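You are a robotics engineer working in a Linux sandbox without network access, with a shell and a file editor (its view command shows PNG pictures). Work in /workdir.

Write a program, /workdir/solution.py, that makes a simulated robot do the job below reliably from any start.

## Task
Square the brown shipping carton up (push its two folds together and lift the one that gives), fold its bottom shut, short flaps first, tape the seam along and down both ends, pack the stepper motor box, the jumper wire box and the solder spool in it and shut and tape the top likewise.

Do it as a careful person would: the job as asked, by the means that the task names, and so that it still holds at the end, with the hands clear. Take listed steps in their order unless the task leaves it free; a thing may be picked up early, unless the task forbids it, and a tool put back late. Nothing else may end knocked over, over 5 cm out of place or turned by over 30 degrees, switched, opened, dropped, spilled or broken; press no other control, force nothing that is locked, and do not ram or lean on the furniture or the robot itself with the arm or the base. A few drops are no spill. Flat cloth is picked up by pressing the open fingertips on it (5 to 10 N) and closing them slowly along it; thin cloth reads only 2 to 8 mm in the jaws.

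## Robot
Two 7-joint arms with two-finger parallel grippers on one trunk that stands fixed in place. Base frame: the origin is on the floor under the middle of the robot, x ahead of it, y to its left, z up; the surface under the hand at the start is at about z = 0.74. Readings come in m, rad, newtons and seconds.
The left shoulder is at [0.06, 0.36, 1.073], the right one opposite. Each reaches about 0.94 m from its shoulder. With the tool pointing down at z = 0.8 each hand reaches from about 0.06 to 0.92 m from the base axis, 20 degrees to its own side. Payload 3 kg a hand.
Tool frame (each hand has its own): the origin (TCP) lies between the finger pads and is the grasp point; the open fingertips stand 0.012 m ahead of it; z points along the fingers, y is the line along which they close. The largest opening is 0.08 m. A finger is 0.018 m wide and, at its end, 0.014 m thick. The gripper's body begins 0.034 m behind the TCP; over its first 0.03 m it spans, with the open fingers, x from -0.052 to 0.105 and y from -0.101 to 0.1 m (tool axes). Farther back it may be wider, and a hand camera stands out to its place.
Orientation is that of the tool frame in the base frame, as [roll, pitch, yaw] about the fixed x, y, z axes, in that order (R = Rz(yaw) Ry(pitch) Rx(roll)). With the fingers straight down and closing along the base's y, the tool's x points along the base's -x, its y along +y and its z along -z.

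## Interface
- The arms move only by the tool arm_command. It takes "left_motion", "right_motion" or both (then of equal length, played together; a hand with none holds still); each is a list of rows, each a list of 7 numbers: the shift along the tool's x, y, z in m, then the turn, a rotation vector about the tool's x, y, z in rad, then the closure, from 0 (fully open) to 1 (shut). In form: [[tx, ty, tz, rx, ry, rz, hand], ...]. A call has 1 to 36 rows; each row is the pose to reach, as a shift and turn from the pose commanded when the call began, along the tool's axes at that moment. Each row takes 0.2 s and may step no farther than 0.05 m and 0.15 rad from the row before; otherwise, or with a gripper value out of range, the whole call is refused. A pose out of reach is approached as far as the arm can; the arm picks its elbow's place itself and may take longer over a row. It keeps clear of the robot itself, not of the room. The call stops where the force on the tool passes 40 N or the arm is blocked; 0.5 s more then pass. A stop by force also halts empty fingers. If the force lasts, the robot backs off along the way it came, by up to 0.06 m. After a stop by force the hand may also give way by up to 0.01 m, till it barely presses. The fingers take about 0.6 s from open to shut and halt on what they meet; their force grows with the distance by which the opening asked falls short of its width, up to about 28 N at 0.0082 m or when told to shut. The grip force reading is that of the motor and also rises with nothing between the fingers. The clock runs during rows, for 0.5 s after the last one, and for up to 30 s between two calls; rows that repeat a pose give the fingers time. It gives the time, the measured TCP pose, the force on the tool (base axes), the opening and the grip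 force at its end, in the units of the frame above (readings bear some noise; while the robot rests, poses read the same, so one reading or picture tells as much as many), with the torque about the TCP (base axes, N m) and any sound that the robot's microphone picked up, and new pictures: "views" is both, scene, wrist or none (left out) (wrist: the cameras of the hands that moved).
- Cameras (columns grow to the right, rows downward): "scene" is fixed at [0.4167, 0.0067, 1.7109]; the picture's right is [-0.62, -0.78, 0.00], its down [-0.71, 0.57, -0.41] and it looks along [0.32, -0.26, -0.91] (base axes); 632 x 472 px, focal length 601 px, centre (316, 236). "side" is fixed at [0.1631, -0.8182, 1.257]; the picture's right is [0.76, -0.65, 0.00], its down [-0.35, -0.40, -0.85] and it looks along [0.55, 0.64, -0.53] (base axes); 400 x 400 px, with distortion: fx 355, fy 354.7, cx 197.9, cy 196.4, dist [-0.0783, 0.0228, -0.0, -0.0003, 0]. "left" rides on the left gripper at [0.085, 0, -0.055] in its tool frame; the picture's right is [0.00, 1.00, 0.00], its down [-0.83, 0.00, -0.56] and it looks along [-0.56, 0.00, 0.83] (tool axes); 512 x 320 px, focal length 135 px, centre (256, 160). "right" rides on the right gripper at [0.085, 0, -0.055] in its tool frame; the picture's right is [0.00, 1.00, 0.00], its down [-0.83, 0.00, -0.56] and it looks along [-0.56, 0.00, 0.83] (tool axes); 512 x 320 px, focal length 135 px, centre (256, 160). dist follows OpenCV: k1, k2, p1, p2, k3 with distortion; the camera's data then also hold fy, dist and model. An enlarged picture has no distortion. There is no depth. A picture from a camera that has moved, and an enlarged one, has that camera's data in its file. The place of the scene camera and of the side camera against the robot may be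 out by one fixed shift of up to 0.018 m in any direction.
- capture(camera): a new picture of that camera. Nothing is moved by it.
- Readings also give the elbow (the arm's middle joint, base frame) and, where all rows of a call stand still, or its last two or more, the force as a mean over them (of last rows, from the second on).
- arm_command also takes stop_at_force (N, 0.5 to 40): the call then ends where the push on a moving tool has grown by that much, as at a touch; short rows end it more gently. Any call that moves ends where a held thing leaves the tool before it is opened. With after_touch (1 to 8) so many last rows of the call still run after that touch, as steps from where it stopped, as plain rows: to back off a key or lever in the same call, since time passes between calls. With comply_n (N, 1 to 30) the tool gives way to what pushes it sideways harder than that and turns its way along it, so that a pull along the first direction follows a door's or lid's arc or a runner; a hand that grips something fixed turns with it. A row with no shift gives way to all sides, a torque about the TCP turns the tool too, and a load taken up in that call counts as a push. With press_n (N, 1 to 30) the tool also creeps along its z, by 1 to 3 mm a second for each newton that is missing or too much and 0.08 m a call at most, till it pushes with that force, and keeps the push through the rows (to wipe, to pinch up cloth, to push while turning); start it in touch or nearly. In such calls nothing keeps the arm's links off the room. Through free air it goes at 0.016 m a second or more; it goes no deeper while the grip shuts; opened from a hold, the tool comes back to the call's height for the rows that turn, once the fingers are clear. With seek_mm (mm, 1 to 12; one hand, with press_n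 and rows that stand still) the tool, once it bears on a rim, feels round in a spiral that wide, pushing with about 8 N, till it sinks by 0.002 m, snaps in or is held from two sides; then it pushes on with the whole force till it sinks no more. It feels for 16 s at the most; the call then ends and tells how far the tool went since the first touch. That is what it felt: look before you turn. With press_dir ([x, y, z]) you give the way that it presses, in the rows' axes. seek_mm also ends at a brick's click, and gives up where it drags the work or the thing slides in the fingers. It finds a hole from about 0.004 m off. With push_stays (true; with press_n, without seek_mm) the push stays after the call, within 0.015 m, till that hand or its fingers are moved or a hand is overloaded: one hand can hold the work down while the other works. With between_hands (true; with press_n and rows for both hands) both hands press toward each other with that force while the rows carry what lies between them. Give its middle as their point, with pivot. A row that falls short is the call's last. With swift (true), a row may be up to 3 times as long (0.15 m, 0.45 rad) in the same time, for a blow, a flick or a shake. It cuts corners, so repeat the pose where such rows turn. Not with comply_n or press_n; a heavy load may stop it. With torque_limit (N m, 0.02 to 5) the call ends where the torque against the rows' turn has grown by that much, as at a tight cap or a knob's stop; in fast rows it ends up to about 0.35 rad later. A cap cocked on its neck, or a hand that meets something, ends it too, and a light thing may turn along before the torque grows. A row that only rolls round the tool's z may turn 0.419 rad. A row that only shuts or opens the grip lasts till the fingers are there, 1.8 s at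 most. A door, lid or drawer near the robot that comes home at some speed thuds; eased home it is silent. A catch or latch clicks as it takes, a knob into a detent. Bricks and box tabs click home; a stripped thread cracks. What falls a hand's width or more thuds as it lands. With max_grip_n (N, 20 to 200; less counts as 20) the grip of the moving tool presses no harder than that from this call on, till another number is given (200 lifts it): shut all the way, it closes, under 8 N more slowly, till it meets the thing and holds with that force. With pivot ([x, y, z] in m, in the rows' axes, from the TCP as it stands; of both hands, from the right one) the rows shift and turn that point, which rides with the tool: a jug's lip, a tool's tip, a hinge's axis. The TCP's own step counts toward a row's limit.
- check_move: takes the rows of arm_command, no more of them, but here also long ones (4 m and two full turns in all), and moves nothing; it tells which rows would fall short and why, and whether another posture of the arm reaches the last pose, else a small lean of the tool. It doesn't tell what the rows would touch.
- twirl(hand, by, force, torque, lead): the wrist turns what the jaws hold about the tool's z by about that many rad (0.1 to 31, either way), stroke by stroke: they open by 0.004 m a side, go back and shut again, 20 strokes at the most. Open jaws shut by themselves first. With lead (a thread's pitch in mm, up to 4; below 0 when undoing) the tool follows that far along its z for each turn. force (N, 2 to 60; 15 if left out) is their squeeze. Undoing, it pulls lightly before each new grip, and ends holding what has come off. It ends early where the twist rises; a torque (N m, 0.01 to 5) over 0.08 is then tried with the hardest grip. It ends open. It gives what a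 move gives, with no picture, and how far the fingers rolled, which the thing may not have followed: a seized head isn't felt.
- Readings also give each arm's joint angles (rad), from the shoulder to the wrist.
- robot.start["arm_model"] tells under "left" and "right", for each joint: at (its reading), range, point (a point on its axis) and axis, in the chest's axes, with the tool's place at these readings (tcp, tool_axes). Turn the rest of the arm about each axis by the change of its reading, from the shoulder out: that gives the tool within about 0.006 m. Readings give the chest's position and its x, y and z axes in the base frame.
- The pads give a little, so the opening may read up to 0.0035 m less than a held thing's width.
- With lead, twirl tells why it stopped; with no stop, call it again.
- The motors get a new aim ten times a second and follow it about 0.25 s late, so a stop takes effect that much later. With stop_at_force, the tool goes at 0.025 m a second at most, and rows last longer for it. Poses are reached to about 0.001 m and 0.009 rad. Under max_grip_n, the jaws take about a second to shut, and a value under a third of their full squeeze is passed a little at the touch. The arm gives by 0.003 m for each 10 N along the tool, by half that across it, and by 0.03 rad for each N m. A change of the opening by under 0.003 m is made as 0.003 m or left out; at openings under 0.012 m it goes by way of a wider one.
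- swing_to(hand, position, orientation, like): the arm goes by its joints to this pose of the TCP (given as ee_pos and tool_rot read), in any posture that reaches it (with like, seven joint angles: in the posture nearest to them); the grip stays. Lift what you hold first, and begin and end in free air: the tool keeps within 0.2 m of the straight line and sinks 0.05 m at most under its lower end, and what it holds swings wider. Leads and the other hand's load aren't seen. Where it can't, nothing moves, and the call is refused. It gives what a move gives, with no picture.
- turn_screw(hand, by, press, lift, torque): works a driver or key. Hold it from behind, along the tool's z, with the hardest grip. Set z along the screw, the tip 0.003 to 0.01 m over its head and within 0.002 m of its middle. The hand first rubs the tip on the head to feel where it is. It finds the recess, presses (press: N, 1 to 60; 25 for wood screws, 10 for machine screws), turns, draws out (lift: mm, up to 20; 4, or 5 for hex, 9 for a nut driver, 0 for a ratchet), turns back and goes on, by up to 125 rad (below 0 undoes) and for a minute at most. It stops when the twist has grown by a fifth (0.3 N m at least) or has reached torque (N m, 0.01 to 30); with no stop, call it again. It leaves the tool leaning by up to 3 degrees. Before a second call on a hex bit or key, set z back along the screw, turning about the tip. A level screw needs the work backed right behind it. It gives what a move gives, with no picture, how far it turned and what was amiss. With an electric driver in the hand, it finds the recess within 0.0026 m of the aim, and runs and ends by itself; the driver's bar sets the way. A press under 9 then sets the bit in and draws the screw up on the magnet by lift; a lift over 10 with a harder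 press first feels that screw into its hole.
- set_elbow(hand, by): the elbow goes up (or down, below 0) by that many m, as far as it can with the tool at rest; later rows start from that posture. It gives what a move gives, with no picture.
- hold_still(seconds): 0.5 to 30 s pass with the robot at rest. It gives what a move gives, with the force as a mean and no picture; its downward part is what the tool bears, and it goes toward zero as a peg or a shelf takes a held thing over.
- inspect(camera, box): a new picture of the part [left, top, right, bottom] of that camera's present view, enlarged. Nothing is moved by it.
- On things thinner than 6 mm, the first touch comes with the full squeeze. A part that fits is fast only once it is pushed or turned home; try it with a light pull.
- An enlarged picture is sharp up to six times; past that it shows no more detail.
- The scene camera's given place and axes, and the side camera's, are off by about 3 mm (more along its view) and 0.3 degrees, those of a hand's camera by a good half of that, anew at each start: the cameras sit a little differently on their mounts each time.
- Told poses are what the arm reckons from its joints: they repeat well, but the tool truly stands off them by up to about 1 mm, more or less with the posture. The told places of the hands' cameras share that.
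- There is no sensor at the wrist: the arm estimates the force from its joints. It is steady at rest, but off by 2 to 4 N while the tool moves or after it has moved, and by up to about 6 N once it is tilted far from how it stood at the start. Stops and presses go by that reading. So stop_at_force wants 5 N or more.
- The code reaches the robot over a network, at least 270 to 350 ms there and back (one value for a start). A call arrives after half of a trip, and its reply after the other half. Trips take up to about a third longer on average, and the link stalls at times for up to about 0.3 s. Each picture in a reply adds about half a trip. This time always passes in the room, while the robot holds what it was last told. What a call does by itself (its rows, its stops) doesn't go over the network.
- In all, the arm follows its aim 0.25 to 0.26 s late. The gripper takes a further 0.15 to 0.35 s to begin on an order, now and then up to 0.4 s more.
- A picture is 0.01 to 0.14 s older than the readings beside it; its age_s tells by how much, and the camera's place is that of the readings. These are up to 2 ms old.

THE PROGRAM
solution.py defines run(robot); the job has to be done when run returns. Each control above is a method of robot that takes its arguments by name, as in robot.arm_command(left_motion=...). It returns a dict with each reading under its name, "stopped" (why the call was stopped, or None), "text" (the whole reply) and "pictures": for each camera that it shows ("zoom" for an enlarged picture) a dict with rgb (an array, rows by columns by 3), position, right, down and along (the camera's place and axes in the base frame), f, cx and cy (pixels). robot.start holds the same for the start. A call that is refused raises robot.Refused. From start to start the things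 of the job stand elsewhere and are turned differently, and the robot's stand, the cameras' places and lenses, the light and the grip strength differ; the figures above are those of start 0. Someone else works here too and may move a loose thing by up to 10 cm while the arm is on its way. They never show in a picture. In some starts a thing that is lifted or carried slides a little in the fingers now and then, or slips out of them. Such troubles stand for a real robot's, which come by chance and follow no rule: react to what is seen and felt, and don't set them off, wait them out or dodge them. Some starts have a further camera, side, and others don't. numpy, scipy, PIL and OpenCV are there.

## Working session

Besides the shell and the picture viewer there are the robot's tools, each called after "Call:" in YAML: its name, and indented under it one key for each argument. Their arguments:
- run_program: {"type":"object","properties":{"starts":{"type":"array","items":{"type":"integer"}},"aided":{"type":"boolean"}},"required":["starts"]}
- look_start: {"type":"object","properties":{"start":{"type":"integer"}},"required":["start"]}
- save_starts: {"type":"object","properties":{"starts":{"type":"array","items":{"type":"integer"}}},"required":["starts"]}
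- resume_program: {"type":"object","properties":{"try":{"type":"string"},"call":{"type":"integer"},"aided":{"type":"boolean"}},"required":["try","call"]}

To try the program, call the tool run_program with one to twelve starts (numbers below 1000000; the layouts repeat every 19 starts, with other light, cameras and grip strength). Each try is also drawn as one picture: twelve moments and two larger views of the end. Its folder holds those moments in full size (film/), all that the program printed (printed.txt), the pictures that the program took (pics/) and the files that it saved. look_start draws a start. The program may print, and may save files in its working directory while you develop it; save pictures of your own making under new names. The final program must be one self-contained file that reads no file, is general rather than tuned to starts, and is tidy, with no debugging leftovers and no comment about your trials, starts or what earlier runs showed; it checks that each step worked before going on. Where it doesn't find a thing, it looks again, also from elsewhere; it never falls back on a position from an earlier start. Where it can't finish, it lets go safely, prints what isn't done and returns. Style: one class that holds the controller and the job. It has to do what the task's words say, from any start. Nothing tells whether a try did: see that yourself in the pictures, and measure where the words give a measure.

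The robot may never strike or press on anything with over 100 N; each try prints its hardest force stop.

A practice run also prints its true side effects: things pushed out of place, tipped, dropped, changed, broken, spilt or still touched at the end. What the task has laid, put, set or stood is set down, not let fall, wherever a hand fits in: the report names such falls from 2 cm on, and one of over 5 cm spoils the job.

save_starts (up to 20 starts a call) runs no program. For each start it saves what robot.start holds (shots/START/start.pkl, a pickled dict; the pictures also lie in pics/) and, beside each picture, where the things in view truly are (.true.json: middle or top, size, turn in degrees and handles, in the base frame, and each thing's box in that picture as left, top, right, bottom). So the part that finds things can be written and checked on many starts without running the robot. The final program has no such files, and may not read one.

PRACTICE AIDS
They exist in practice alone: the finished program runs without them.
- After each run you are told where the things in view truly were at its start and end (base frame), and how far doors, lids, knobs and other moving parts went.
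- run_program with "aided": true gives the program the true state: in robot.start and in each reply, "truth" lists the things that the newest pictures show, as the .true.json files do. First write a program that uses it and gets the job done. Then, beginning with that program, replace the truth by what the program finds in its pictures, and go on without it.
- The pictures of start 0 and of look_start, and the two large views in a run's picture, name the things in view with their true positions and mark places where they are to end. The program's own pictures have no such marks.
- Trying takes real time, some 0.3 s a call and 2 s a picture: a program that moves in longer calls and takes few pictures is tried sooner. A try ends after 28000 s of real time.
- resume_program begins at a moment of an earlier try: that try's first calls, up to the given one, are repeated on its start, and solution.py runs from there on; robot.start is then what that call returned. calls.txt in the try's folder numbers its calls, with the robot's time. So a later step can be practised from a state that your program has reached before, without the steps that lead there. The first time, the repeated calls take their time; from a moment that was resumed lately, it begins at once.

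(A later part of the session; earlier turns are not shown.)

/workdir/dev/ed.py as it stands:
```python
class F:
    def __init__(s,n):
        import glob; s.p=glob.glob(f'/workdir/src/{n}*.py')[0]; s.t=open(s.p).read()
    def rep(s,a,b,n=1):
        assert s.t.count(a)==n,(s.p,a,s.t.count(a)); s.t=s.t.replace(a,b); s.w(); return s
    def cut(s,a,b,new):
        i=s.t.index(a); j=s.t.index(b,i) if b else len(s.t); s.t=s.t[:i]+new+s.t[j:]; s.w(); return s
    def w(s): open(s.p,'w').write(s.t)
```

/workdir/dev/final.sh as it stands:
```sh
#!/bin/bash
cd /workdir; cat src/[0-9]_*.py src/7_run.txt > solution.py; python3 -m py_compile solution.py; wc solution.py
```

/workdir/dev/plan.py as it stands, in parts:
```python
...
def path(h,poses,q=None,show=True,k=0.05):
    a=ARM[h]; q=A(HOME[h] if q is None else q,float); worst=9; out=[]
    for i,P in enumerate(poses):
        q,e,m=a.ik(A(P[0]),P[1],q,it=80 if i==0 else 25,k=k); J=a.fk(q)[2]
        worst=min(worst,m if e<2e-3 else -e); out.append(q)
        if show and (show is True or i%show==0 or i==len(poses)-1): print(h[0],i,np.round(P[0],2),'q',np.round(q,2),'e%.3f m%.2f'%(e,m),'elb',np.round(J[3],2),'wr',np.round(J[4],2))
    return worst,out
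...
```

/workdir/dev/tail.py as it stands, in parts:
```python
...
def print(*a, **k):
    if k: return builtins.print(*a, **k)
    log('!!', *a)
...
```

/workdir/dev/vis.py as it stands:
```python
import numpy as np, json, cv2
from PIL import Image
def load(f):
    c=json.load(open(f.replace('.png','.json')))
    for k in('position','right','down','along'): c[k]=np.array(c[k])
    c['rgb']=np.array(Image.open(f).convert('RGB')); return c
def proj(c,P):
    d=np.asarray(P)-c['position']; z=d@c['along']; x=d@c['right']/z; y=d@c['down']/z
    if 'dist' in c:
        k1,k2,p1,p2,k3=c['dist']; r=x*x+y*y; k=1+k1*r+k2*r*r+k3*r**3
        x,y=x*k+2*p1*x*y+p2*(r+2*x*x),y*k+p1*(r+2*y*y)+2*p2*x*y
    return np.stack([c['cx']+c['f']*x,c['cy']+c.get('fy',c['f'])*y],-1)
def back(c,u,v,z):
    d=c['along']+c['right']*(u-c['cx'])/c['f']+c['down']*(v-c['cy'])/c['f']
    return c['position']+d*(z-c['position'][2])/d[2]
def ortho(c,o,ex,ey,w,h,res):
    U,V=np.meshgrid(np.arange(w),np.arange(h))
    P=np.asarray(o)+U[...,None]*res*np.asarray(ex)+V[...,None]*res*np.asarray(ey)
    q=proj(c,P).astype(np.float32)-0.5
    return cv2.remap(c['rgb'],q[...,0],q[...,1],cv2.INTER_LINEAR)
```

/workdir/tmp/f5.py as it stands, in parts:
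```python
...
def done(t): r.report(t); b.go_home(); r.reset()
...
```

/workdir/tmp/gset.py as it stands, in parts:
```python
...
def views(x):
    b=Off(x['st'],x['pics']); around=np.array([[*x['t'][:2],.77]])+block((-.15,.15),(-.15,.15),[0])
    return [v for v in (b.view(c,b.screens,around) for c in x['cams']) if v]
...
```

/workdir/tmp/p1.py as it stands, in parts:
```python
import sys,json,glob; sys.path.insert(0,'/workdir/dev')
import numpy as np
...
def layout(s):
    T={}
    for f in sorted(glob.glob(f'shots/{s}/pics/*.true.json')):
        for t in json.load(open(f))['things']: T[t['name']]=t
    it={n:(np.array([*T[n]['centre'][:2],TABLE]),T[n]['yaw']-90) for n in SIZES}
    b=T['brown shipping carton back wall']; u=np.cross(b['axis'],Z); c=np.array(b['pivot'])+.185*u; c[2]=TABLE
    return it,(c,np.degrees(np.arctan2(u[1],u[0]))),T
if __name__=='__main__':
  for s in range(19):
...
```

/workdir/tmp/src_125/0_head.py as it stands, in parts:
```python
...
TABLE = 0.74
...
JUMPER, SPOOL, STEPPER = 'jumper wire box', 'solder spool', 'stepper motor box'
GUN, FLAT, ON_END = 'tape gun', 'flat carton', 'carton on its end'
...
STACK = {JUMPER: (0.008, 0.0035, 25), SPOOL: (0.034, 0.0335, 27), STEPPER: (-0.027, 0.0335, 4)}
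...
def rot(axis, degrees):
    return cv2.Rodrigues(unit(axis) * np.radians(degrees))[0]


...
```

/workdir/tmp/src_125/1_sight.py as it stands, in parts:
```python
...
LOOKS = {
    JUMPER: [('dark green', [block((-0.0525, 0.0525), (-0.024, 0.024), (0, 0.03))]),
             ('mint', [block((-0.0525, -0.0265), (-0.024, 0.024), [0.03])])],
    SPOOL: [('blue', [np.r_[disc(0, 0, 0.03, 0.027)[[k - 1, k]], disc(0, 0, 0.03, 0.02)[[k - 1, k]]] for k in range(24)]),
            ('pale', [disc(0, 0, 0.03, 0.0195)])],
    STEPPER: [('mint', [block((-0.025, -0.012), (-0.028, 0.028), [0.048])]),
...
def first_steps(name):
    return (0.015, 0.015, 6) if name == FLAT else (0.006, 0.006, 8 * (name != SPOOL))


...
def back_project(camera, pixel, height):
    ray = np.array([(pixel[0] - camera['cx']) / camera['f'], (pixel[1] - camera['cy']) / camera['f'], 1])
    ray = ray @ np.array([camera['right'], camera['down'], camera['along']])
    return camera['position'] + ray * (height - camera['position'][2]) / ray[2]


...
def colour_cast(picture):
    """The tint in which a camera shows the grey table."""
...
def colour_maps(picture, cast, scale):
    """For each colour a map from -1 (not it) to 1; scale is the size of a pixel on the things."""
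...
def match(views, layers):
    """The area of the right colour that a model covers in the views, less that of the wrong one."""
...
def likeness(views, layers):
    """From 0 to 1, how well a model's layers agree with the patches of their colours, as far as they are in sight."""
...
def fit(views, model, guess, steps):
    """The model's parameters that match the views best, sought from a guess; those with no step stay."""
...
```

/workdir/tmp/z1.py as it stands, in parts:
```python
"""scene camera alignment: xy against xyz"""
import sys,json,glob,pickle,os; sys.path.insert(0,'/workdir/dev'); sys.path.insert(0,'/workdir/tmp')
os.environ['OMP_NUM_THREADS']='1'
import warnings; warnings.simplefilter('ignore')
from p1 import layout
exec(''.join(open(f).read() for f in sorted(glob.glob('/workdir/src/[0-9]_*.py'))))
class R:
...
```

```bash
cd /workdir; cat > tmp/z2.py <<'E'
"""joint likeness against per-view likeness, on the first zoom pairs of clean runs"""
import sys,json,glob,pickle,os; sys.path.insert(0,'/workdir/dev'); sys.path.insert(0,'/workdir/tmp')
os.environ['OMP_NUM_THREADS']='1'
import warnings; warnings.simplefilter('ignore')
from p1 import layout
import vis
exec(''.join(open(f).read() for f in sorted(glob.glob('/workdir/src/[0-9]_*.py'))))
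def one(d):
    n=int(d.split('start')[1]); it,(c,a),T=layout(n%19); P=d+'/pics/'
    L=lambda f: vis.load(f); fs=sorted(glob.glob(P+'0[0-3]*_zoom.png'))
    sc=L(sorted(glob.glob(P+'00[1-9]_scene.png'))[0]); le=L(sorted(glob.glob(P+'00[1-9]_left.png'))[0]); casts={'s':colour_cast(sc),'l':colour_cast(le)}
    def V(p,k,mid,sh=0):
        p=dict(p,position=p['position']+sh); scale=np.clip((mid-p['position'])@p['along'],.08,None)/p['f']; return dict(p,scale=scale,free=np.ones(p['rgb'].shape[:2],np.uint8),**colour_maps(p,casts[k],scale))
    ps=[L(f) for f in fs]; iss=[np.linalg.norm(p['position']-sc['position'])<1e-3 for p in ps]
    k=iss.index(True); f=fit([V(ps[k],'s',c)],partial(placed,LOOKS[FLAT]),(*c[:2],a),first_steps(FLAT)); sh=np.r_[c[:2]-f[:2],0]
    out=[]; done=set()
    for i in range(k+1,len(ps)-1):
        if not(iss[i] and not iss[i+1]): continue
        mid=back_project(dict(ps[i],position=ps[i]['position']+sh),np.array(ps[i]['rgb'].shape[1::-1])/2,TABLE+.02)
        name=min(it,key=lambda m:np.linalg.norm(it[m][0]-mid))
        if name in done or np.linalg.norm((it[name][0]-mid)[:2])>.02: continue
        done.add(name); vs=[V(ps[i],'s',mid,sh),V(ps[i+1],'l',mid)]; p,y=it[name]
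        for mod in STACK:
            if mod!=name and mod==SPOOL: continue
            m=partial(placed,LOOKS[mod]); st=first_steps(mod)
            gs=[(*p[:2],y),(*p[:2],y+180)] if mod==name else [(*(p+rot(Z,y)@X*s)[:2],y+t) for s in ((-.03,.03) if JUMPER in (mod,name) else (0,)) for t in (0,90,180,270)]
            gs=sorted(gs,key=lambda g:-match(vs,m(*g)))[:2]
            f=max((fit(vs,m,g,st) for g in gs),key=lambda f:match(vs,m(*f)))
            fv=[fit([v],m,f,st) for v in vs]; ap=[likeness([v],m(*g)) for v,g in zip(vs,fv)]
            out.append((n,name[:2],mod[:2],likeness(vs,m(*f)),likeness(vs[-1:],m(*f)),*ap,np.hypot(*(fv[0]-fv[1])[:2])))
    return out
if __name__=='__main__':
    R=[]
    for d in sorted(glob.glob('runs/12[125]_*')):
        try: R+=one(d)
        except Exception as e: print(d,repr(e))
    pickle.dump(R,open('tmp/z2.pkl','wb'))
    for key in sorted({r[1:3] for r in R}):
        A=np.array([r[3:] for r in R if r[1:3]==key]); old=np.maximum(A[:,0],A[:,1]-.1); new=np.maximum.reduce([old,(A[:,2]+A[:,3])/2,A[:,3]-.1])
        q=lambda x:np.percentile(x,[0,10,50,90,100]).round(2)
        print('thing/model',key,len(A),'old',q(old),'new',q(new),'apart',q(A[:,4]*1e3))
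E
time python3 tmp/z2.py; grep -c . tmp/p11_b.txt; grep FAIL tmp/p11_b.txt
```

```text
thing/model ('ju', 'ju') 33 old [0.64 0.78 0.87 0.94 0.96] new [0.81 0.93 0.96 0.97 0.97] apart [ 0.77  1.79  4.77  9.47 17.44]
thing/model ('ju', 'st') 33 old [0.37 0.39 0.43 0.47 0.49] new [0.41 0.42 0.5  0.52 0.52] apart [ 0.96  6.17 14.86 24.1  28.51]
thing/model ('so', 'ju') 34 old [0.   0.   0.   0.16 0.19] new [0.   0.   0.   0.16 0.19] apart [  0.     0.     2.46  42.28 140.93]
thing/model ('so', 'so') 34 old [0.49 0.61 0.68 0.74 0.8 ] new [0.68 0.72 0.79 0.82 0.83] apart [ 0.74  2.56  4.58  8.   22.3 ]
thing/model ('so', 'st') 34 old [0.   0.   0.06 0.31 0.32] new [0.   0.   0.07 0.31 0.32] apart [ 0.18  1.8   5.26 13.95 28.04]
thing/model ('st', 'ju') 33 old [0.   0.   0.2  0.64 0.93] new [0.   0.   0.24 0.77 0.97] apart [  0.     0.    10.44  87.66 213.7 ]
thing/model ('st', 'st') 33 old [0.49 0.69 0.81 0.88 0.93] new [0.65 0.86 0.91 0.94 0.95] apart [ 0.79  2.23  4.39 13.48 57.36]
21
real	3m18.709s
user	2m6.524s
sys	0m0.674s
```

```bash
cd /workdir; python3 - <<'E'
import sys; sys.path.insert(0,'dev')
from ed import F
F('3').rep('''            if what in STACK:                                   # the hand's camera is enough where the other one is dazzled
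                sure = max(sure, likeness(self.views[-1:], model(*self.found)) - 0.1)
''','''            if what in STACK and 0 < sure <= enough:            # the cameras may disagree a little, or the scene's be dazzled
                fits = [fit([view], model, self.found, steps) for view in self.views]
                each = [likeness([view], model(*found)) for view, found in zip(self.views, fits)]
                self.found, sure = fits[np.argmax(each)], max(np.mean(each), each[-1] - 0.1)
''')
E
sleep 560; cat tmp/p11_b.txt | grep -c .; grep FAIL tmp/p11_b.txt
```

```text
93
26/7 st[73 10]-165/35 || SLIPso[75  2]101 >lso[78  3] MOVEDso[76 -3]101 >lso[76  0] >lso[78  3] MOVEDso[84  0]101 FAIL a thing to pack is out of reach {'so': ((0.839), (-0.001), 101), 'st': ((0.73), (0.1), -165)} n4 t18
```

```bash
cd /workdir; sed -n 76,183p src/0_head.py; sed -n 206,260p src/0_head.py
```

```text
def cos(degrees):
    return np.cos(np.radians(degrees))


def wrap(degrees, period=360.0):
    """The same angle, within half a period of zero."""
    return (degrees + period / 2) % period - period / 2


def frame(z, x):
    """The tool's axes with the fingers along z and the camera towards x."""
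    z = unit(z)
    x = unit(x - z * np.dot(x, z))
    return np.column_stack([x, np.cross(z, x), z])


def down(yaw, lean=0.0):
    """Fingers down; at yaw 0 the camera is on the robot's side. A lean raises the camera."""
    return rot(Z, yaw) @ frame(-Z, -X) @ rot(Y, lean)


def touching(point, normal, axes, closure):
    """Where the TCP is when the foremost fingertip corner touches a face at this point."""
    half = OPENING * (1 - closure) / 2 + FINGER_THICKNESS
    x, y = -(axes.T @ normal)[:2]
    corner = [FINGER_WIDTH / 2 * np.clip(x / 0.1, -1, 1), half * np.clip(y / 0.1, -1, 1), TIP]
    return point - axes @ corner


def hand_yaw(hand, yaw):
    """The same yaw, counted within the range over which this wrist turns."""
    middle = -70 * SIDES[hand]
    return middle + wrap(yaw - middle)


def distance(points, box):
    """From points to a box that stands on the table: (place, yaw, (length, width, height))."""
    place, yaw, size = box
    outside = abs((points - place) @ rot(Z, yaw)) - np.array(size) * [0.5, 0.5, 1]
    return np.linalg.norm(np.maximum(outside, 0), axis=-1) + np.minimum(outside.max(axis=-1), 0)


def outline(name, places, yaw):
    """Points on the footprint of a thing at each of these places."""
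    points = np.array(list(product((-0.5, 0, 0.5), (-0.5, 0, 0.5), [0]))) * SIZES[name]
    return places[..., None, :] + (points if name == SPOOL else points @ rot(Z, -yaw))


def grip_height(name):
    return Z * (SIZES[name][2] - GRIP_DEPTH)


def hand_clearance(tcp, axes, boxes, shut=False):
    hand = HAND[HAND[:, 2] < -0.03] if shut else HAND
    balls = np.asarray(tcp)[..., None, :] + hand[:, :3] @ axes.T
    return np.min([distance(balls, box) - hand[:, 3] for box in boxes], axis=(0, -1))


def arm_in(hand, tcp, axes):
    """How far an arm with its elbow up is from being stretched, and points inside its forearm, which bulges on the inner side."""
    shoulder = elbow = SHOULDER * [1, SIDES[hand], 1]
    flange, raised, spans = tcp - axes[:, 2] * WRIST, Z + Y * SIDES[hand] * 0.3, []
    for _ in range(3):
        inward = unit((elbow - flange) @ axes[:, :2] @ axes[:, :2].T)
        wrist = flange + inward * WRIST_OFFSET
        way, span = unit(wrist - shoulder), np.linalg.norm(wrist - shoulder, axis=-1, keepdims=True)
        along = np.clip((span ** 2 + UPPER_ARM ** 2 - FOREARM ** 2) / (2 * span), -UPPER_ARM, UPPER_ARM)
        elbow = shoulder + way * along + unit(raised - way * (way @ raised)[..., None]) * np.sqrt(UPPER_ARM ** 2 - along ** 2)
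        spans.append(span[..., 0])
    bulge = np.cross(inward, axes[:, 2]) * SIDES[hand] * FOREARM_BULGE
    forearm = [wrist + (elbow - wrist) * part + aside for part in (0, 0.2) for aside in (0, bulge)]
    return UPPER_ARM + FOREARM - spans[0], np.array(forearm)


def ease(hand, tcp, yaw, lean, boxes, caution=1.0, shut=False):
    """How much room and reach an arm has to spare in a pose, up to a comfortable amount; negative if none."""
    axes = down(yaw, lean)
    slack, forearm = arm_in(hand, tcp, axes)
    forearm = np.min([distance(forearm, box) for box in boxes], axis=(0, 1))
    balls = tcp[..., None, :] + HAND[:, :3] @ axes.T
    depth = np.where(balls[..., 1] - HAND[:, 3] < BACKDROP_Y, balls[..., 0] + HAND[:, 3] - (balls[..., 2] - TABLE) / 2, 0)
    free_to = np.maximum(BACKDROP_X, np.where(tcp[..., 1] < BACKDROP_Y + 0.02, tcp[..., 0] + 0.045, 0))
    winding = np.full_like(free_to, min((150 - abs(wrap(yaw + 70 * SIDES[hand]))) / 1000, 0.025))
    return np.minimum.reduce([slack - 0.008, 0.5 - slack, forearm - 0.057, winding,
                              2 * hand_clearance(tcp, axes, boxes, shut) - 0.004, (free_to - depth.max(axis=-1)) * caution])


def best_press(point, shift, boxes):
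    """The (hand, yaw, lean) with which a point is best drawn along, or None. A stretched arm presses unevenly."""
    poses = []
    for (hand, side), yaw, lean in product(SIDES.items(), range(-195, 61, 15), (-30, -15, 0, 20, 35, 45)):
        axes = down(yaw * side, lean)
        tcps = point + Z * TIP + [0 * Z, shift, axes @ Z * -0.09]
        room, slack = ease(hand, tcps, yaw * side, lean, boxes, 0.1, True).min(), arm_in(hand, tcps, axes)[0].min()
        if room > -0.012:
            poses.append((room + min(slack, 0.06) / 3 - abs(lean) / 1e4 + side * 0.003, (hand, yaw * side, lean)))
    return max(poses)[1] if poses else None


@cache
def spots_to_pack_from(name, yaw):
    """The places beside the open carton where the left hand can take a thing up at this yaw."""
    places = block(np.arange(0.55, 0.865, 0.01), np.arange(-0.1, 0.215, 0.01), [TABLE])
    places = places[(places[:, 0] < BACKDROP_X - 0.025) | (places[:, 1] > BACKDROP_Y + 0.03)]
    return places[ease('left', places + grip_height(name), yaw, STACK[name][2], OPEN_CARTON) > 0.004]




def ready_for_tape(centre, yaw, rim):
    """Whether the carton stands so that the gun reaches both its ends."""
    top = centre + Z * (rim - TABLE)
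    far, near = (arm_in('right', *gun_pose(top, yaw, *pose))[0] for pose in ((0.148, 0.03, 16), (-0.129, 0, 72)))
    return abs(yaw - STATION_YAW) < 6 and np.linalg.norm(centre - TAPING_PLACE) < 0.035 and far > 0.03 and near < 0.538


def paced(speed, *pairs):
    """Waypoints of both hands, to be reached at this speed."""
    return [[(*pose, None, None)[:3] + (speed,) for pose in pair] for pair in pairs]
```

```bash
cd /workdir; sed -n 140,460p src/4_steps.py
```

```text
        self.move_both([hands(-0.04, 0.05, -6)], speed=0.12)
        self.move_both([hands(-0.02, 0.05, -3), hands(0.005, 0.045, 0), hands(0.03, 0.033), hands(0.035, 0)], speed=0.06)
        self.move_both([hands(0.033, -0.02), hands(0.025, -0.031), hands(0.017, -0.035)], speed=0.03)
        self.call('hold_still', seconds=5)
        self.move_both([hands(0.033, -0.02), hands(0.03, 0.02), hands(0.015, 0.12)], speed=0.15)

    def on_long_flaps(self, centre, yaw, rim, angle, reach, tool, face, push=0.0, closure=0.0):
        """Both hands on the outer (face 1) or inner (face -1) faces of the long flaps."""
        axes = rot(Z, yaw)
        poses = []
        for side in SIDES.values():
            along = Z * cos(angle) - side * Y * sin(angle)
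            normal = face * (side * Y * cos(angle) + Z * sin(angle))
            point = side * Y * WIDTH / 2 + Z * (rim - TABLE) + along * reach + normal * (CARD / 2 - push / STIFFNESS)
            poses.append((centre + axes @ touching(point, normal, tool(side), closure), axes @ tool(side), closure))
        return poses

    def spread_long_flaps(self, centre, yaw, rim):
        """Bends both long flaps outwards, so that a hand fits into the carton."""
        def hands(angle, reach=0.06, push=0.0):
            return self.on_long_flaps(centre, yaw, rim, angle, reach, lambda side: down(-side * 90, -20), -1, push)

        self.move_both([hands(9, 0.14)])
        self.confirm()
        self.move_both([hands(17, 0.058)])
        self.move_both([hands(angle, 0.056, 5) for angle in range(0, -111, -10)], speed=0.08)
        self.move_both([hands(-70), hands(-35), hands(-25, 0.14)], speed=0.15)

    def fold_long_flaps(self, centre, yaw, rim, first):
        """Pushes both long flaps from the angle first until they lie shut."""
        def hands(angle, push=0.0):
            pitch = np.interp(angle, [60, 90], [60, 55])
            reach = np.interp(angle, [0, 30, 60, 90], [0.06, 0.055, 0.045, 0.04])
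            return self.on_long_flaps(centre, yaw, rim, angle, reach, lambda side: down(side * 90, pitch), 1, push)

        self.move_both([[(p + Z * 0.1, axes, closure) for p, axes, closure in hands(first, -130)]])
        self.confirm()
        self.move_both([hands(first, -70)])
        self.move_both([hands(angle, 3) for angle in np.linspace(first, 30, 10)], speed=0.07)
        self.move_both([hands(angle, 8) for angle in range(40, 91, 10)], speed=0.06)
        self.move_both([hands(90, -130), [(p + Z * 0.1,) for p, _, _ in hands(10, -130)]], speed=0.15)

    def hold_flaps_shut(self, centre, yaw, rim):
        """The left hand presses both long flaps shut at the carton's near end."""
        axes = down(yaw, -8)
        tcp = touching(centre + rot(Z, yaw) @ X * -0.09 + Z * (rim - TABLE + CARD / 2), Z, axes, 0)
        self.move(left=(tcp + Z * 0.11, axes, 0))
        self.confirm()
        self.move(left=(tcp + Z * 0.055,))
        self.move(left=[(tcp + Z * height, None, closure) for height, closure in (
            (0.042, 0.15), (0.032, 0.3), (0.02, 0.4), (-0.005, 0.45))], speed=0.035)

    # ------------------------------------------------------------------ tape

    def slide_gun(self, place, goal, hand, yaw, lean):
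        """Presses a hand's fingertips on the side of the gun's roll and draws it to the goal."""
        press, back = place + touching(Z * 0.052, Z, down(yaw, lean), 0.55), down(yaw, lean) @ Z * -0.08
        self.reach_in(hand, self.turning(hand, press + back + Z * 0.13, yaw, lean) + [(press + back, None, 0.55)])
        press, weight = press + self.confirm([hand], 0.02), self.force(hand)[2]
        self.move_hand(hand, [(press + back / 5, None, None, 0.08), (press, None, None, 0.015)])
        press = press + Z * np.clip((self.force(hand)[2] - weight - 12) / STIFFNESS, -0.003, 0.009)
        self.move_hand(hand, [(press,), (press + goal - place, None, None, 0.08), (press + goal - place + Z * 0.2,)])
        self.gun = goal, self.gun[1]

    def steer_gun(self, place, yaw):
        """Grips the handle of the gun that lies on its plate, and turns it on the table."""
        backwards = 0 if -80 < yaw < 180 else 180
        turns = np.linspace(hand_yaw('right', yaw + backwards), GUN_YAW + backwards, 13)
        self.move(right=self.turning('right', gun_grip(place, yaw) + Z * 0.13, turns[0]))
        place = place + self.confirm(['right'], 0.02)
        self.move(right=[(gun_grip(place, yaw) + Z * 0.04, None, 0.2), (gun_grip(place, yaw), None, None, 0.06)])
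        self.move(right=[(None, None, 1)] * 2, max_grip_n=20)
        self.move(right=[(gun_grip(place, turn - backwards), down(turn)) for turn in turns], turn=0.5)
        self.release('right', 0.2)
        self.move(right=self.shifted('right', Z * 0.12))
        self.gun = place, GUN_YAW

    def topple_gun(self, place, yaw, turn, pitch):
        """Pinches the gun that stands on edge, draws it into the open and lays it over onto its plate.

        It is taken by the roll, or by the handle where that stands up over the roll.
        """
        def hand(angle, height=0.108):
            tilt = rot(np.cross(Z, plate), angle)
            return CLEARING - plate * 0.051 + tilt @ (Z * height - plate * 0.029), tilt @ down(GUN_YAW)

        first = 30 + wrap(yaw - 30, 180)
        plate = rot(Z, yaw - first + GUN_YAW + turn) @ X
        grip = place + Z * 0.054 + (rot(Z, yaw) @ rot(Y, -pitch) @ [-0.16, 0, 0.029] if pitch < -35 else Z * 0.054)
        outward = (grip - SHOULDER * [1, -1, 1]) * (X + Y)
        reach_out = rot(np.cross(outward, Z), np.interp(np.linalg.norm(outward), [0.76, 0.87], [0, 30]))
        self.move(right=self.turning('right', grip + Z * 0.152 - unit(outward) * 0.05, first)[:-1]
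                  + [(grip + reach_out @ Z * 0.152, reach_out @ down(first))])
        grip = grip + self.confirm(['right'], 0.02)
        self.move(right=[(grip + reach_out @ Z * 0.05,), (grip, None, None, 0.06)])
        self.move(right=[(None, None, 1)] * 2, max_grip_n=20)
        self.move(right=[(grip - Y * 0.12,)] * bool(place[1] > -0.34) + [hand(angle) for angle in range(0, 46, 9)],
                  speed=0.07, turn=0.5)
        self.release('right', 0)
        self.move(right=[hand(45, 0.17) + (None, 0.06), hand(0, 0.23)])
        self.gun = CLEARING, yaw - first + GUN_YAW

    def flip_gun(self, place, yaw):
        """Hangs the gun that lies plate up from its tail, and lays it down the other way."""
        tail = place + rot(Z, yaw) @ np.array([-0.167, 0.029, 0.029])
        first = 30 + wrap(yaw - 30, 180)
        self.move(right=self.turning('right', tail + Z * 0.2, first))
        tail = tail + self.confirm(['right'], 0.02)
        self.move(right=[(tail + Z * 0.04, None, 0.2), (tail, None, None, 0.06)])
        self.move(right=[(None, None, 1)] * 2, max_grip_n=20)
        self.move(right=[((tail + place) / 2 + Z * 0.2,), (place + Z * 0.32,)], speed=0.1)
        self.lay_hanging_gun(-round(cos(yaw - first)))

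    def lay_hanging_gun(self, way):
        """Lays down the gun that hangs by its tail, trailing its nose. That ends away from the robot (way 1) or towards it."""
        def hand(along, height, lean=0.0):
            return CLEARING + rot(Z, GUN_YAW) @ X * way * along + Z * height, down(GUN_YAW, -way * lean)

        self.move(right=hand(0.05, 0.32), speed=0.1, turn=0.5)
        self.move(right=[(None, None, 1)] * 2, max_grip_n=200)
        self.move(right=[hand(0.05, 0.32, 28), hand(0.05, 0.283, 28), hand(-0.05, 0.245, 20), hand(-0.14, 0.15),
                         hand(-0.173, 0.045), hand(-0.175, 0.029) + (None, 0.03)], speed=0.08, turn=0.4)
        self.release('right', 0.2)
        self.move(right=self.shifted('right', Z * 0.15))
        self.gun = CLEARING, GUN_YAW + 90 - 90 * way

    def take_gun(self):
        """Looks at the gun from close by, grips its handle and lifts it."""
        above = gun_grip(*self.gun) + Z * 0.13
        self.move(right=(above, down(self.gun[1]), 0))
        place, yaw, turn, _ = self.find_gun(['right'])
        grip = gun_grip(place, yaw)
        if turn or np.linalg.norm(grip + Z * 0.13 - self.aim['right'][0]) > 0.02:
            raise RuntimeError('the tape gun has been moved')
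        self.gun_home = self.gun_home or self.gun
        self.move(right=[(grip + Z * 0.03, down(yaw, GUN_LEAN), 0.2),
                         (grip + Z * 0.008, None, None, 0.06), (grip, None, None, 0.02)])
        self.seize('right', 200)
        self.carry('right', [(grip + Z * 0.02, None, None, 0.05), (grip + Z * 0.07, None, None, 0.12)])

    def carry_gun(self, path):
        """Carries the gun and makes sure that it has not slid: its handle has to darken the top of the hand's picture."""
        self.carry('right', path)
        green = self.call('capture', camera='right')['pictures']['right']['rgb'][..., 1]
        rows, columns = green.shape
        if np.median(green[:rows // 2, columns * 2 // 5:columns * 3 // 5]) > green.mean() / 3:
            self.carry('right', self.gun_off_carton(0.14) + [(GUN_WAY + Z * 0.12,), (None, down(GUN_YAW))])
            self.lay_hanging_gun(1)
            raise RuntimeError('the tape gun has slid in the fingers')

    def gun_off_carton(self, room=0.04):
        """Waypoints that take the hanging gun off the carton: upwards, but sideways from the end by the table's edge."""
        (centre, yaw), (tcp, axes) = self.carton, self.aim['right']
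        roller = tcp + axes @ down(0, GUN_LEAN).T @ (GUN_ROLLER - GUN_GRIP)
        along, aside, height = (roller - centre) @ rot(Z, yaw)
        sideways = along < -LENGTH / 2
        out, clear = tcp + rot(Z, yaw) @ X * np.sign(along) * 0.02, height if sideways else RIM_BOTTOM_UP - TABLE + room
        return [(out, None, None, 0.06), (out + rot(Z, yaw) @ Y * -0.12 * sideways + Z * max(0, clear - height),),
                gun_pose(centre, yaw, np.clip(along, -0.05, 0.05), clear, 0, aside=-0.23)] * bool(aside > -0.18)

    def put_gun_back(self):
        grip, axes = gun_grip(*self.gun_home), down(self.gun_home[1], GUN_LEAN)
        hanging = self.gun_off_carton() + [(GUN_WAY,), (GUN_WAY, axes)] if self.aim['right'][1][2, 2] > -0.9 else []
        self.carry('right', hanging + [(grip + Z * 0.07, axes), (grip + Z * 0.015, None, None, 0.06), (grip, None, None, 0.025)])
        self.release('right', 0.2)
        self.move(right=self.shifted('right', Z * 0.12))
        self.gun = self.gun_home

    def steady_carton(self, top, yaw):
        """The left hand makes way for the gun and presses on the carton's edge instead."""
        axes = rot(Z, yaw)
        tool = axes @ down(-90, -35)
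        edge = touching(top + axes @ np.array([0.02, WIDTH / 2 - 0.015, 0]), Z, tool, 0)
        self.move(left=[self.shifted('left', Z * 0.04 - axes @ X * 0.02), (top + axes @ np.array([-0.1, 0.14, 0.08]),),
                        (edge + axes @ Y * 0.06 + Z * 0.05, tool, 0), (edge + Z * 0.012,)])
        self.move(left=(edge - Z * 0.006,), speed=0.03)

    def run_tape(self, centre, yaw, rim):
        """Rolls tape up the far wall, along the seam and down the near wall, and cuts it there.

        The seam counts as taped if the tape was heard to run all the way in one piece.
        """
        top = centre + Z * (rim - TABLE + CARD / 2)
        end, radius, gun = (LENGTH + CARD) / 2, ROLLER_RADIUS, partial(gun_pose, top, yaw)
        wall = end + radius

        def roll(*poses, speed=0.03):
            self.heard = ''
            self.move(right=[gun(*pose) for pose in poses], speed=speed, turn=0.25)
            return self.heard

        def sag():
            """How far the roller has sunk, told by how far the gun has twisted the jaws apart."""
            return 5 * max(0, self.gap('right') - gap - 0.0006)

        self.carry_gun([(GUN_WAY,), (GUN_WAY, gun(0, 0, 0)[1]), gun(0.05, 0.03, 0, aside=-0.2)])
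        self.carry_gun([gun(wall + 0.023, 0.03, 16) + (None, 0.12), gun(wall + 0.018, -TAIL, 16)])
        weight, gap = self.force('right')[2], self.gap('right')
        if 'rip' not in roll((wall, -TAIL, 16), (wall, -TAIL, 16, -5), (wall, -0.018, 16, -8)):
            roll((wall + 0.012, -0.018, 16), speed=0.06)
            raise RuntimeError('the tape does not take hold')
        seam = roll((wall, -0.004, 16, -5), (end + 0.002, 0.004, 17), (end, radius, 18), (end - 0.022, radius, 20))
        if self.gap('right') > gap + 0.0017:
            raise RuntimeError("the roller has caught on the carton's edge")
        seam += roll((end - 0.022, radius - 0.002, 20))
        gun = partial(gun, shorter=np.clip((7 + weight - self.force('right')[2]) / STIFFNESS, -0.004, 0.003))
        seam += roll((end - 0.022, radius - 0.002, 20), speed=0.02)
        self.steady_carton(top, yaw)
        seam += roll((0.03, 0.008, 28), (0.04 - end, 0.007, 42), (-end, 0.007, 58), speed=0.07)
        seam += roll((-end - 0.008, 0.006, 60), (-wall - 0.004, 0.001, 66), (-wall - 0.004, -0.004, 72))
        for wind in (3, 6, 9):
            seam += roll((-wall, -0.009, 73, wind), (-wall, -0.017, 73, wind + 1))
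            if 'rip' in roll((-wall, sag() - TAIL, 73, wind + 3)):
                self.taped = rim if seam.count('rip') > 3 and 'snap' not in seam else None
                break
            roll((-wall - 0.006, sag() - TAIL, 73), (-wall - 0.006, -0.009, 73), speed=0.06)
        low = sag() - TAIL
        roll((-wall, low, 60, 2), (-wall, low + 0.002, 48, 2))
        for out, tilt in ((0.006, 38), (0.004, 30), (0.002, 22)):
            if 'snap' in roll((-end - out, low + 0.007, tilt)):
                break
```

```bash
cd /workdir; sleep 570; cat tmp/p11_b.txt | grep -c .; grep FAIL tmp/p11_b.txt
```

```text
168
26/7 st[73 10]-165/35 || SLIPso[75  2]101 >lso[78  3] MOVEDso[76 -3]101 >lso[76  0] >lso[78  3] MOVEDso[84  0]101 FAIL a thing to pack is out of reach {'so': ((0.839), (-0.001), 101), 'st': ((0.73), (0.1), -165)} n4 t18
132/18 SLIPju[82 20]-185 >lju[81 17] ju[78 20]-180/25 MOVEDso[77 -2]85 so[68 21]-15/25 st[74  7]-135/25 || MOVEDju[71 14]-180 >lju[79 16] SLIPju[80 20]-312 >lju[80 17] >lju[83 17] >lju[80 16] >lju[83 17] >lju[80 16] >lju[83 17] >lju[80 16] >lju[83 17] >lju[80 16] FAIL loop ju {'ju': ((0.797), (0.161), -312), 'so': ((0.68), (0.21), -105), 'st': ((0.74), (0.07), -405)} n14 t48
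```

```bash
cd /workdir; pkill -f p11.py; dev/final.sh; awk '{ if (length($0)>m) m=length($0) } END {print m}' solution.py; cp solution.py tmp/clean_130.py; rm -rf tmp/src_130; cp -r src tmp/src_130; diff tmp/clean_125.py solution.py
```

```text
 1473 10491 84085 solution.py
132
616,617c616,619
<             if what in STACK:                                   # the hand's camera is enough where the other one is dazzled
<                 sure = max(sure, likeness(self.views[-1:], model(*self.found)) - 0.1)
---
>             if what in STACK and 0 < sure <= enough:            # the cameras may disagree a little, or the scene's be dazzled
>                 fits = [fit([view], model, self.found, steps) for view in self.views]
>                 each = [likeness([view], model(*found)) for view, found in zip(self.views, fits)]
>                 self.found, sure = fits[np.argmax(each)], max(np.mean(each), each[-1] - 0.1)
1126c1128
<         """A move that carries the named thing, or one that hinders its grasp, to a good spot; or None."""
---
>         """A move that carries the named thing to a good spot, or else one that hinders its grasp or takes its spot; or None."""
1132c1134
<             if apart[mover] < 0.16 and any(self.best_grasp(name, rest, lean) for lean in LEANS):
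---
>             if any(self.best_grasp(name, rest, lean) for lean in LEANS):
```

Call:
run_program:
  starts: [1044,1045,1046,1047,1048,1049,1050,1051,1052,1053,1054,1055]

```text
start 1044: the program ran to its end; ended at 877 s after 519 calls; force stops 0; side effects: none; picture: runs/130_start1044/film.png
truly, at the start (base frame, m): stepper motor box middle [0.562, 0.021, 0.764], turned 120.0 degrees; brown shipping carton inside top [0.483, -0.238, 0.818], turned -110.0 degrees; jumper wire box middle [0.696, -0.115, 0.755], turned -89.0 degrees; solder spool middle [0.684, 0.006, 0.755], turned 174.0 degrees; brown shipping carton back wall middle [0.474, -0.394, 0.751], turned to 178.0 degrees (shut 90.0, open 0.0); brown shipping carton back bottom flap middle [0.39, -0.364, 0.751], turned to 0.0 degrees (shut 90.0, open 0.0); brown shipping carton front bottom flap middle [0.442, -0.223, 0.742], turned to 0.0 degrees (shut 90.0, open 0.0); brown shipping carton right wall middle [0.462, -0.428, 0.744], turned to 2.0 degrees (shut 90.0, open 0.0); brown shipping carton right bottom flap middle [0.382, -0.398, 0.744], turned to -0.0 degrees (shut 90.0, open 0.0); brown shipping carton left wall middle [0.537, -0.221, 0.748], turned to 2.0 degrees (shut 90.0, open 0.0); brown shipping carton left bottom flap middle [0.458, -0.192, 0.748], turned to 0.0 degrees (shut 90.0, open 0.0); brown shipping carton back top flap middle [0.557, -0.425, 0.751], turned to 0.0 degrees (shut 90.0, open 0.0); brown shipping carton front top flap middle [0.609, -0.284, 0.742], turned to 0.0 degrees (shut 90.0, open 0.0); brown shipping carton right top flap middle [0.541, -0.457, 0.744], turned to -0.0 degrees (shut 90.0, open 0.0); brown shipping carton left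 top flap middle [0.617, -0.25, 0.748], turned to 0.0 degrees (shut 90.0, open 0.0); purple resistor block middle [0.612, 0.368, 0.765], turned -90.0 degrees
truly, at the end (base frame, m): brown shipping carton middle [0.547, 0.03, 0.792], turned 23.0 degrees; stepper motor box middle [0.591, -0.065, 0.797], turned 114.0 degrees; brown shipping carton inside top [0.577, -0.04, 0.748], turned 23.0 degrees; jumper wire box middle [0.577, -0.033, 0.758], turned 23.0 degrees; solder spool middle [0.565, -0.008, 0.788], turned -80.0 degrees; brown shipping carton left top flap middle [0.512, -0.066, 0.836], turned to 94.1 degrees (shut 90.0, open 0.0); brown shipping carton front top flap middle [0.562, -0.005, 0.843], turned to 90.4 degrees (shut 90.0, open 0.0); purple resistor block middle [0.612, 0.368, 0.765], turned -90.0 degrees; brown shipping carton back top flap middle [0.598, -0.074, 0.843], turned to 90.4 degrees (shut 90.0, open 0.0); brown shipping carton left wall middle [0.477, -0.083, 0.792], turned to 87.4 degrees (shut 90.0, open 0.0); transistor block middle [0.612, 0.42, 0.766], turned -90.0 degrees; brown shipping carton back wall middle [0.613, -0.109, 0.792], turned to 92.6 degrees (shut 90.0, open 0.0); blue resistor block middle [0.682, 0.368, 0.765], turned -90.0 degrees; brown shipping carton right top flap middle [0.649, -0.012, 0.837], turned to 93.9 degrees (shut 90.0, open 0.0); block holder middle [0.647, 0.42, 0.748], turned -90.0 degrees; capacitor block middle [0.682, 0.42, 0.766], turned -90.0 degrees
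truly, parts that move: brown shipping carton back wall turns from 90 (shut) to 0 (open) degrees: 178 at the start, 48.7 to 178 on the way, 92.6 at the end; brown shipping carton back bottom flap turns from 90 (shut) to 0 (open) degrees: 0 at the start, 0 to 90.4 on the way, 90 at the end; brown shipping carton front bottom flap turns from 90 (shut) to 0 (open) degrees: 0 at the start, 0 to 90.4 on the way, 90 at the end; brown shipping carton right wall turns from 90 (shut) to 0 (open) degrees: 2 at the start, 2 to 131.3 on the way, 87.4 at the end; brown shipping carton right bottom flap turns from 90 (shut) to 0 (open) degrees: -0 at the start, -0.1 to 156.8 on the way, 90.4 at the end; brown shipping carton left wall turns from 90 (shut) to 0 (open) degrees: 2 at the start, 2 to 131.3 on the way, 87.4 at the end; brown shipping carton left bottom flap turns from 90 (shut) to 0 (open) degrees: 0 at the start, 0 to 158.4 on the way, 91.4 at the end; brown shipping carton back top flap turns from 90 (shut) to 0 (open) degrees: 0 at the start, -110 to 90.4 on the way, 90.4 at the end
Starting over, since the solder spool has been moved.
Starting over, since a move was cut short (stopped in row 12 (right hand): the held thing left the tool; the commanded pose is now the measured one).

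start 1045: the program ran to its end; ended at 794 s after 468 calls; force stops 0; side effects: none; picture: runs/130_start1045/film.png
truly, at the start (base frame, m): stepper motor box middle [0.596, -0.104, 0.764], turned 104.0 degrees; brown shipping carton inside top [0.626, -0.296, 0.818], turned -155.0 degrees; jumper wire box middle [0.719, 0.111, 0.755], turned -30.0 degrees; solder spool middle [0.747, -0.013, 0.755], turned 143.0 degrees; brown shipping carton right bottom flap middle [0.441, -0.337, 0.744], turned to -0.0 degrees (shut 90.0, open 0.0); brown shipping carton back bottom flap middle [0.471, -0.318, 0.751], turned to 0.0 degrees (shut 90.0, open 0.0); brown shipping carton back wall middle [0.508, -0.399, 0.751], turned to 178.0 degrees (shut 90.0, open 0.0); brown shipping carton back top flap middle [0.545, -0.48, 0.751], turned to 0.0 degrees (shut 90.0, open 0.0); transistor block middle [0.662, 0.42, 0.766], turned -90.0 degrees; brown shipping carton front bottom flap middle [0.607, -0.256, 0.742], turned to 0.0 degrees (shut 90.0, open 0.0); purple resistor block middle [0.662, 0.368, 0.765], turned -90.0 degrees; brown shipping carton left bottom flap middle [0.641, -0.245, 0.748], turned to 0.0 degrees (shut 90.0, open 0.0); block holder middle [0.697, 0.42, 0.748], turned -90.0 degrees; brown shipping carton left wall middle [0.676, -0.322, 0.748], turned to 2.0 degrees (shut 90.0, open 0.0); capacitor block middle [0.732, 0.42, 0.766], turned -90.0 degrees; brown shipping carton front top flap middle [0.681, -0.417, 0.742], turned to 0.0 degrees (shut 90.0, open 0.0)
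truly, at the end (base frame, m): brown shipping carton middle [0.55, 0.032, 0.792], turned 22.0 degrees; stepper motor box middle [0.595, -0.064, 0.797], turned 23.0 degrees; brown shipping carton inside top [0.579, -0.039, 0.748], turned 22.0 degrees; jumper wire box middle [0.58, -0.031, 0.758], turned 23.0 degrees; solder spool middle [0.571, -0.007, 0.788], turned -135.0 degrees; brown shipping carton front top flap middle [0.564, -0.003, 0.843], turned to 90.4 degrees (shut 90.0, open 0.0); brown shipping carton left top flap middle [0.513, -0.064, 0.836], turned to 94.1 degrees (shut 90.0, open 0.0); brown shipping carton back top flap middle [0.599, -0.072, 0.843], turned to 90.4 degrees (shut 90.0, open 0.0); brown shipping carton left wall middle [0.478, -0.08, 0.792], turned to 87.4 degrees (shut 90.0, open 0.0); purple resistor block middle [0.662, 0.368, 0.765], turned -90.0 degrees; brown shipping carton back wall middle [0.614, -0.107, 0.792], turned to 92.6 degrees (shut 90.0, open 0.0); brown shipping carton right top flap middle [0.651, -0.011, 0.835], turned to 96.7 degrees (shut 90.0, open 0.0); transistor block middle [0.662, 0.42, 0.766], turned -90.0 degrees; brown shipping carton left bottom flap middle [0.513, -0.064, 0.746], turned to 89.9 degrees (shut 90.0, open 0.0); blue resistor block middle [0.732, 0.368, 0.765], turned -90.0 degrees; brown shipping carton front bottom flap middle [0.564, -0.003, 0.742], turned to 90.0 degrees (shut 90.0, open 0.0)
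truly, parts that move: brown shipping carton right bottom flap turns from 90 (shut) to 0 (open) degrees: -0 at the start, -0.1 to 162.3 on the way, 93.5 at the end; brown shipping carton back bottom flap turns from 90 (shut) to 0 (open) degrees: 0 at the start, 0 to 90.5 on the way, 90 at the end; brown shipping carton back wall turns from 90 (shut) to 0 (open) degrees: 178 at the start, 48.8 to 178 on the way, 92.6 at the end; brown shipping carton back top flap turns from 90 (shut) to 0 (open) degrees: 0 at the start, -109.9 to 90.5 on the way, 90.4 at the end; brown shipping carton front bottom flap turns from 90 (shut) to 0 (open) degrees: 0 at the start, 0 to 90.4 on the way, 90 at the end; brown shipping carton left bottom flap turns from 90 (shut) to 0 (open) degrees: 0 at the start, -0.2 to 155.9 on the way, 89.9 at the end; brown shipping carton left wall turns from 90 (shut) to 0 (open) degrees: 2 at the start, 2 to 131.2 on the way, 87.4 at the end; brown shipping carton front top flap turns from 90 (shut) to 0 (open) degrees: 0 at the start, -110.2 to 90.4 on the way, 90.4 at the end

start 1046: the program ran to its end; ended at 839 s after 485 calls; force stops 0; side effects: none; picture: runs/130_start1046/film.png
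truly, at the start (base frame, m): stepper motor box middle [0.751, -0.094, 0.764], turned 139.0 degrees; brown shipping carton inside top [0.529, -0.103, 0.818], turned 160.0 degrees; jumper wire box middle [0.696, 0.024, 0.755], turned 73.0 degrees; solder spool middle [0.505, 0.133, 0.755], turned -120.0 degrees; brown shipping carton left top flap middle [0.518, -0.237, 0.748], turned to 0.0 degrees (shut 90.0, open 0.0); brown shipping carton left wall middle [0.547, -0.157, 0.748], turned to 2.0 degrees (shut 90.0, open 0.0); brown shipping carton front top flap middle [0.484, -0.229, 0.742], turned to 0.0 degrees (shut 90.0, open 0.0); brown shipping carton left bottom flap middle [0.575, -0.077, 0.748], turned to 0.0 degrees (shut 90.0, open 0.0); brown shipping carton front bottom flap middle [0.543, -0.061, 0.742], turned to 0.0 degrees (shut 90.0, open 0.0); leaflet middle [0.918, -0.207, 0.873], turned -91.0 degrees; brown shipping carton back bottom flap middle [0.402, -0.011, 0.751], turned to 0.0 degrees (shut 90.0, open 0.0); brown shipping carton back top flap middle [0.343, -0.178, 0.751], turned to 0.0 degrees (shut 90.0, open 0.0); brown shipping carton right bottom flap middle [0.368, -0.003, 0.744], turned to -0.0 degrees (shut 90.0, open 0.0); red tape gun middle [0.636, -0.584, 0.769], turned 12.0 degrees; brown shipping carton back wall middle [0.372, -0.095, 0.751], turned to 178.0 degrees (shut 90.0, open 0.0); purple resistor block middle [0.612, 0.468, 0.765], turned -90.0 degrees
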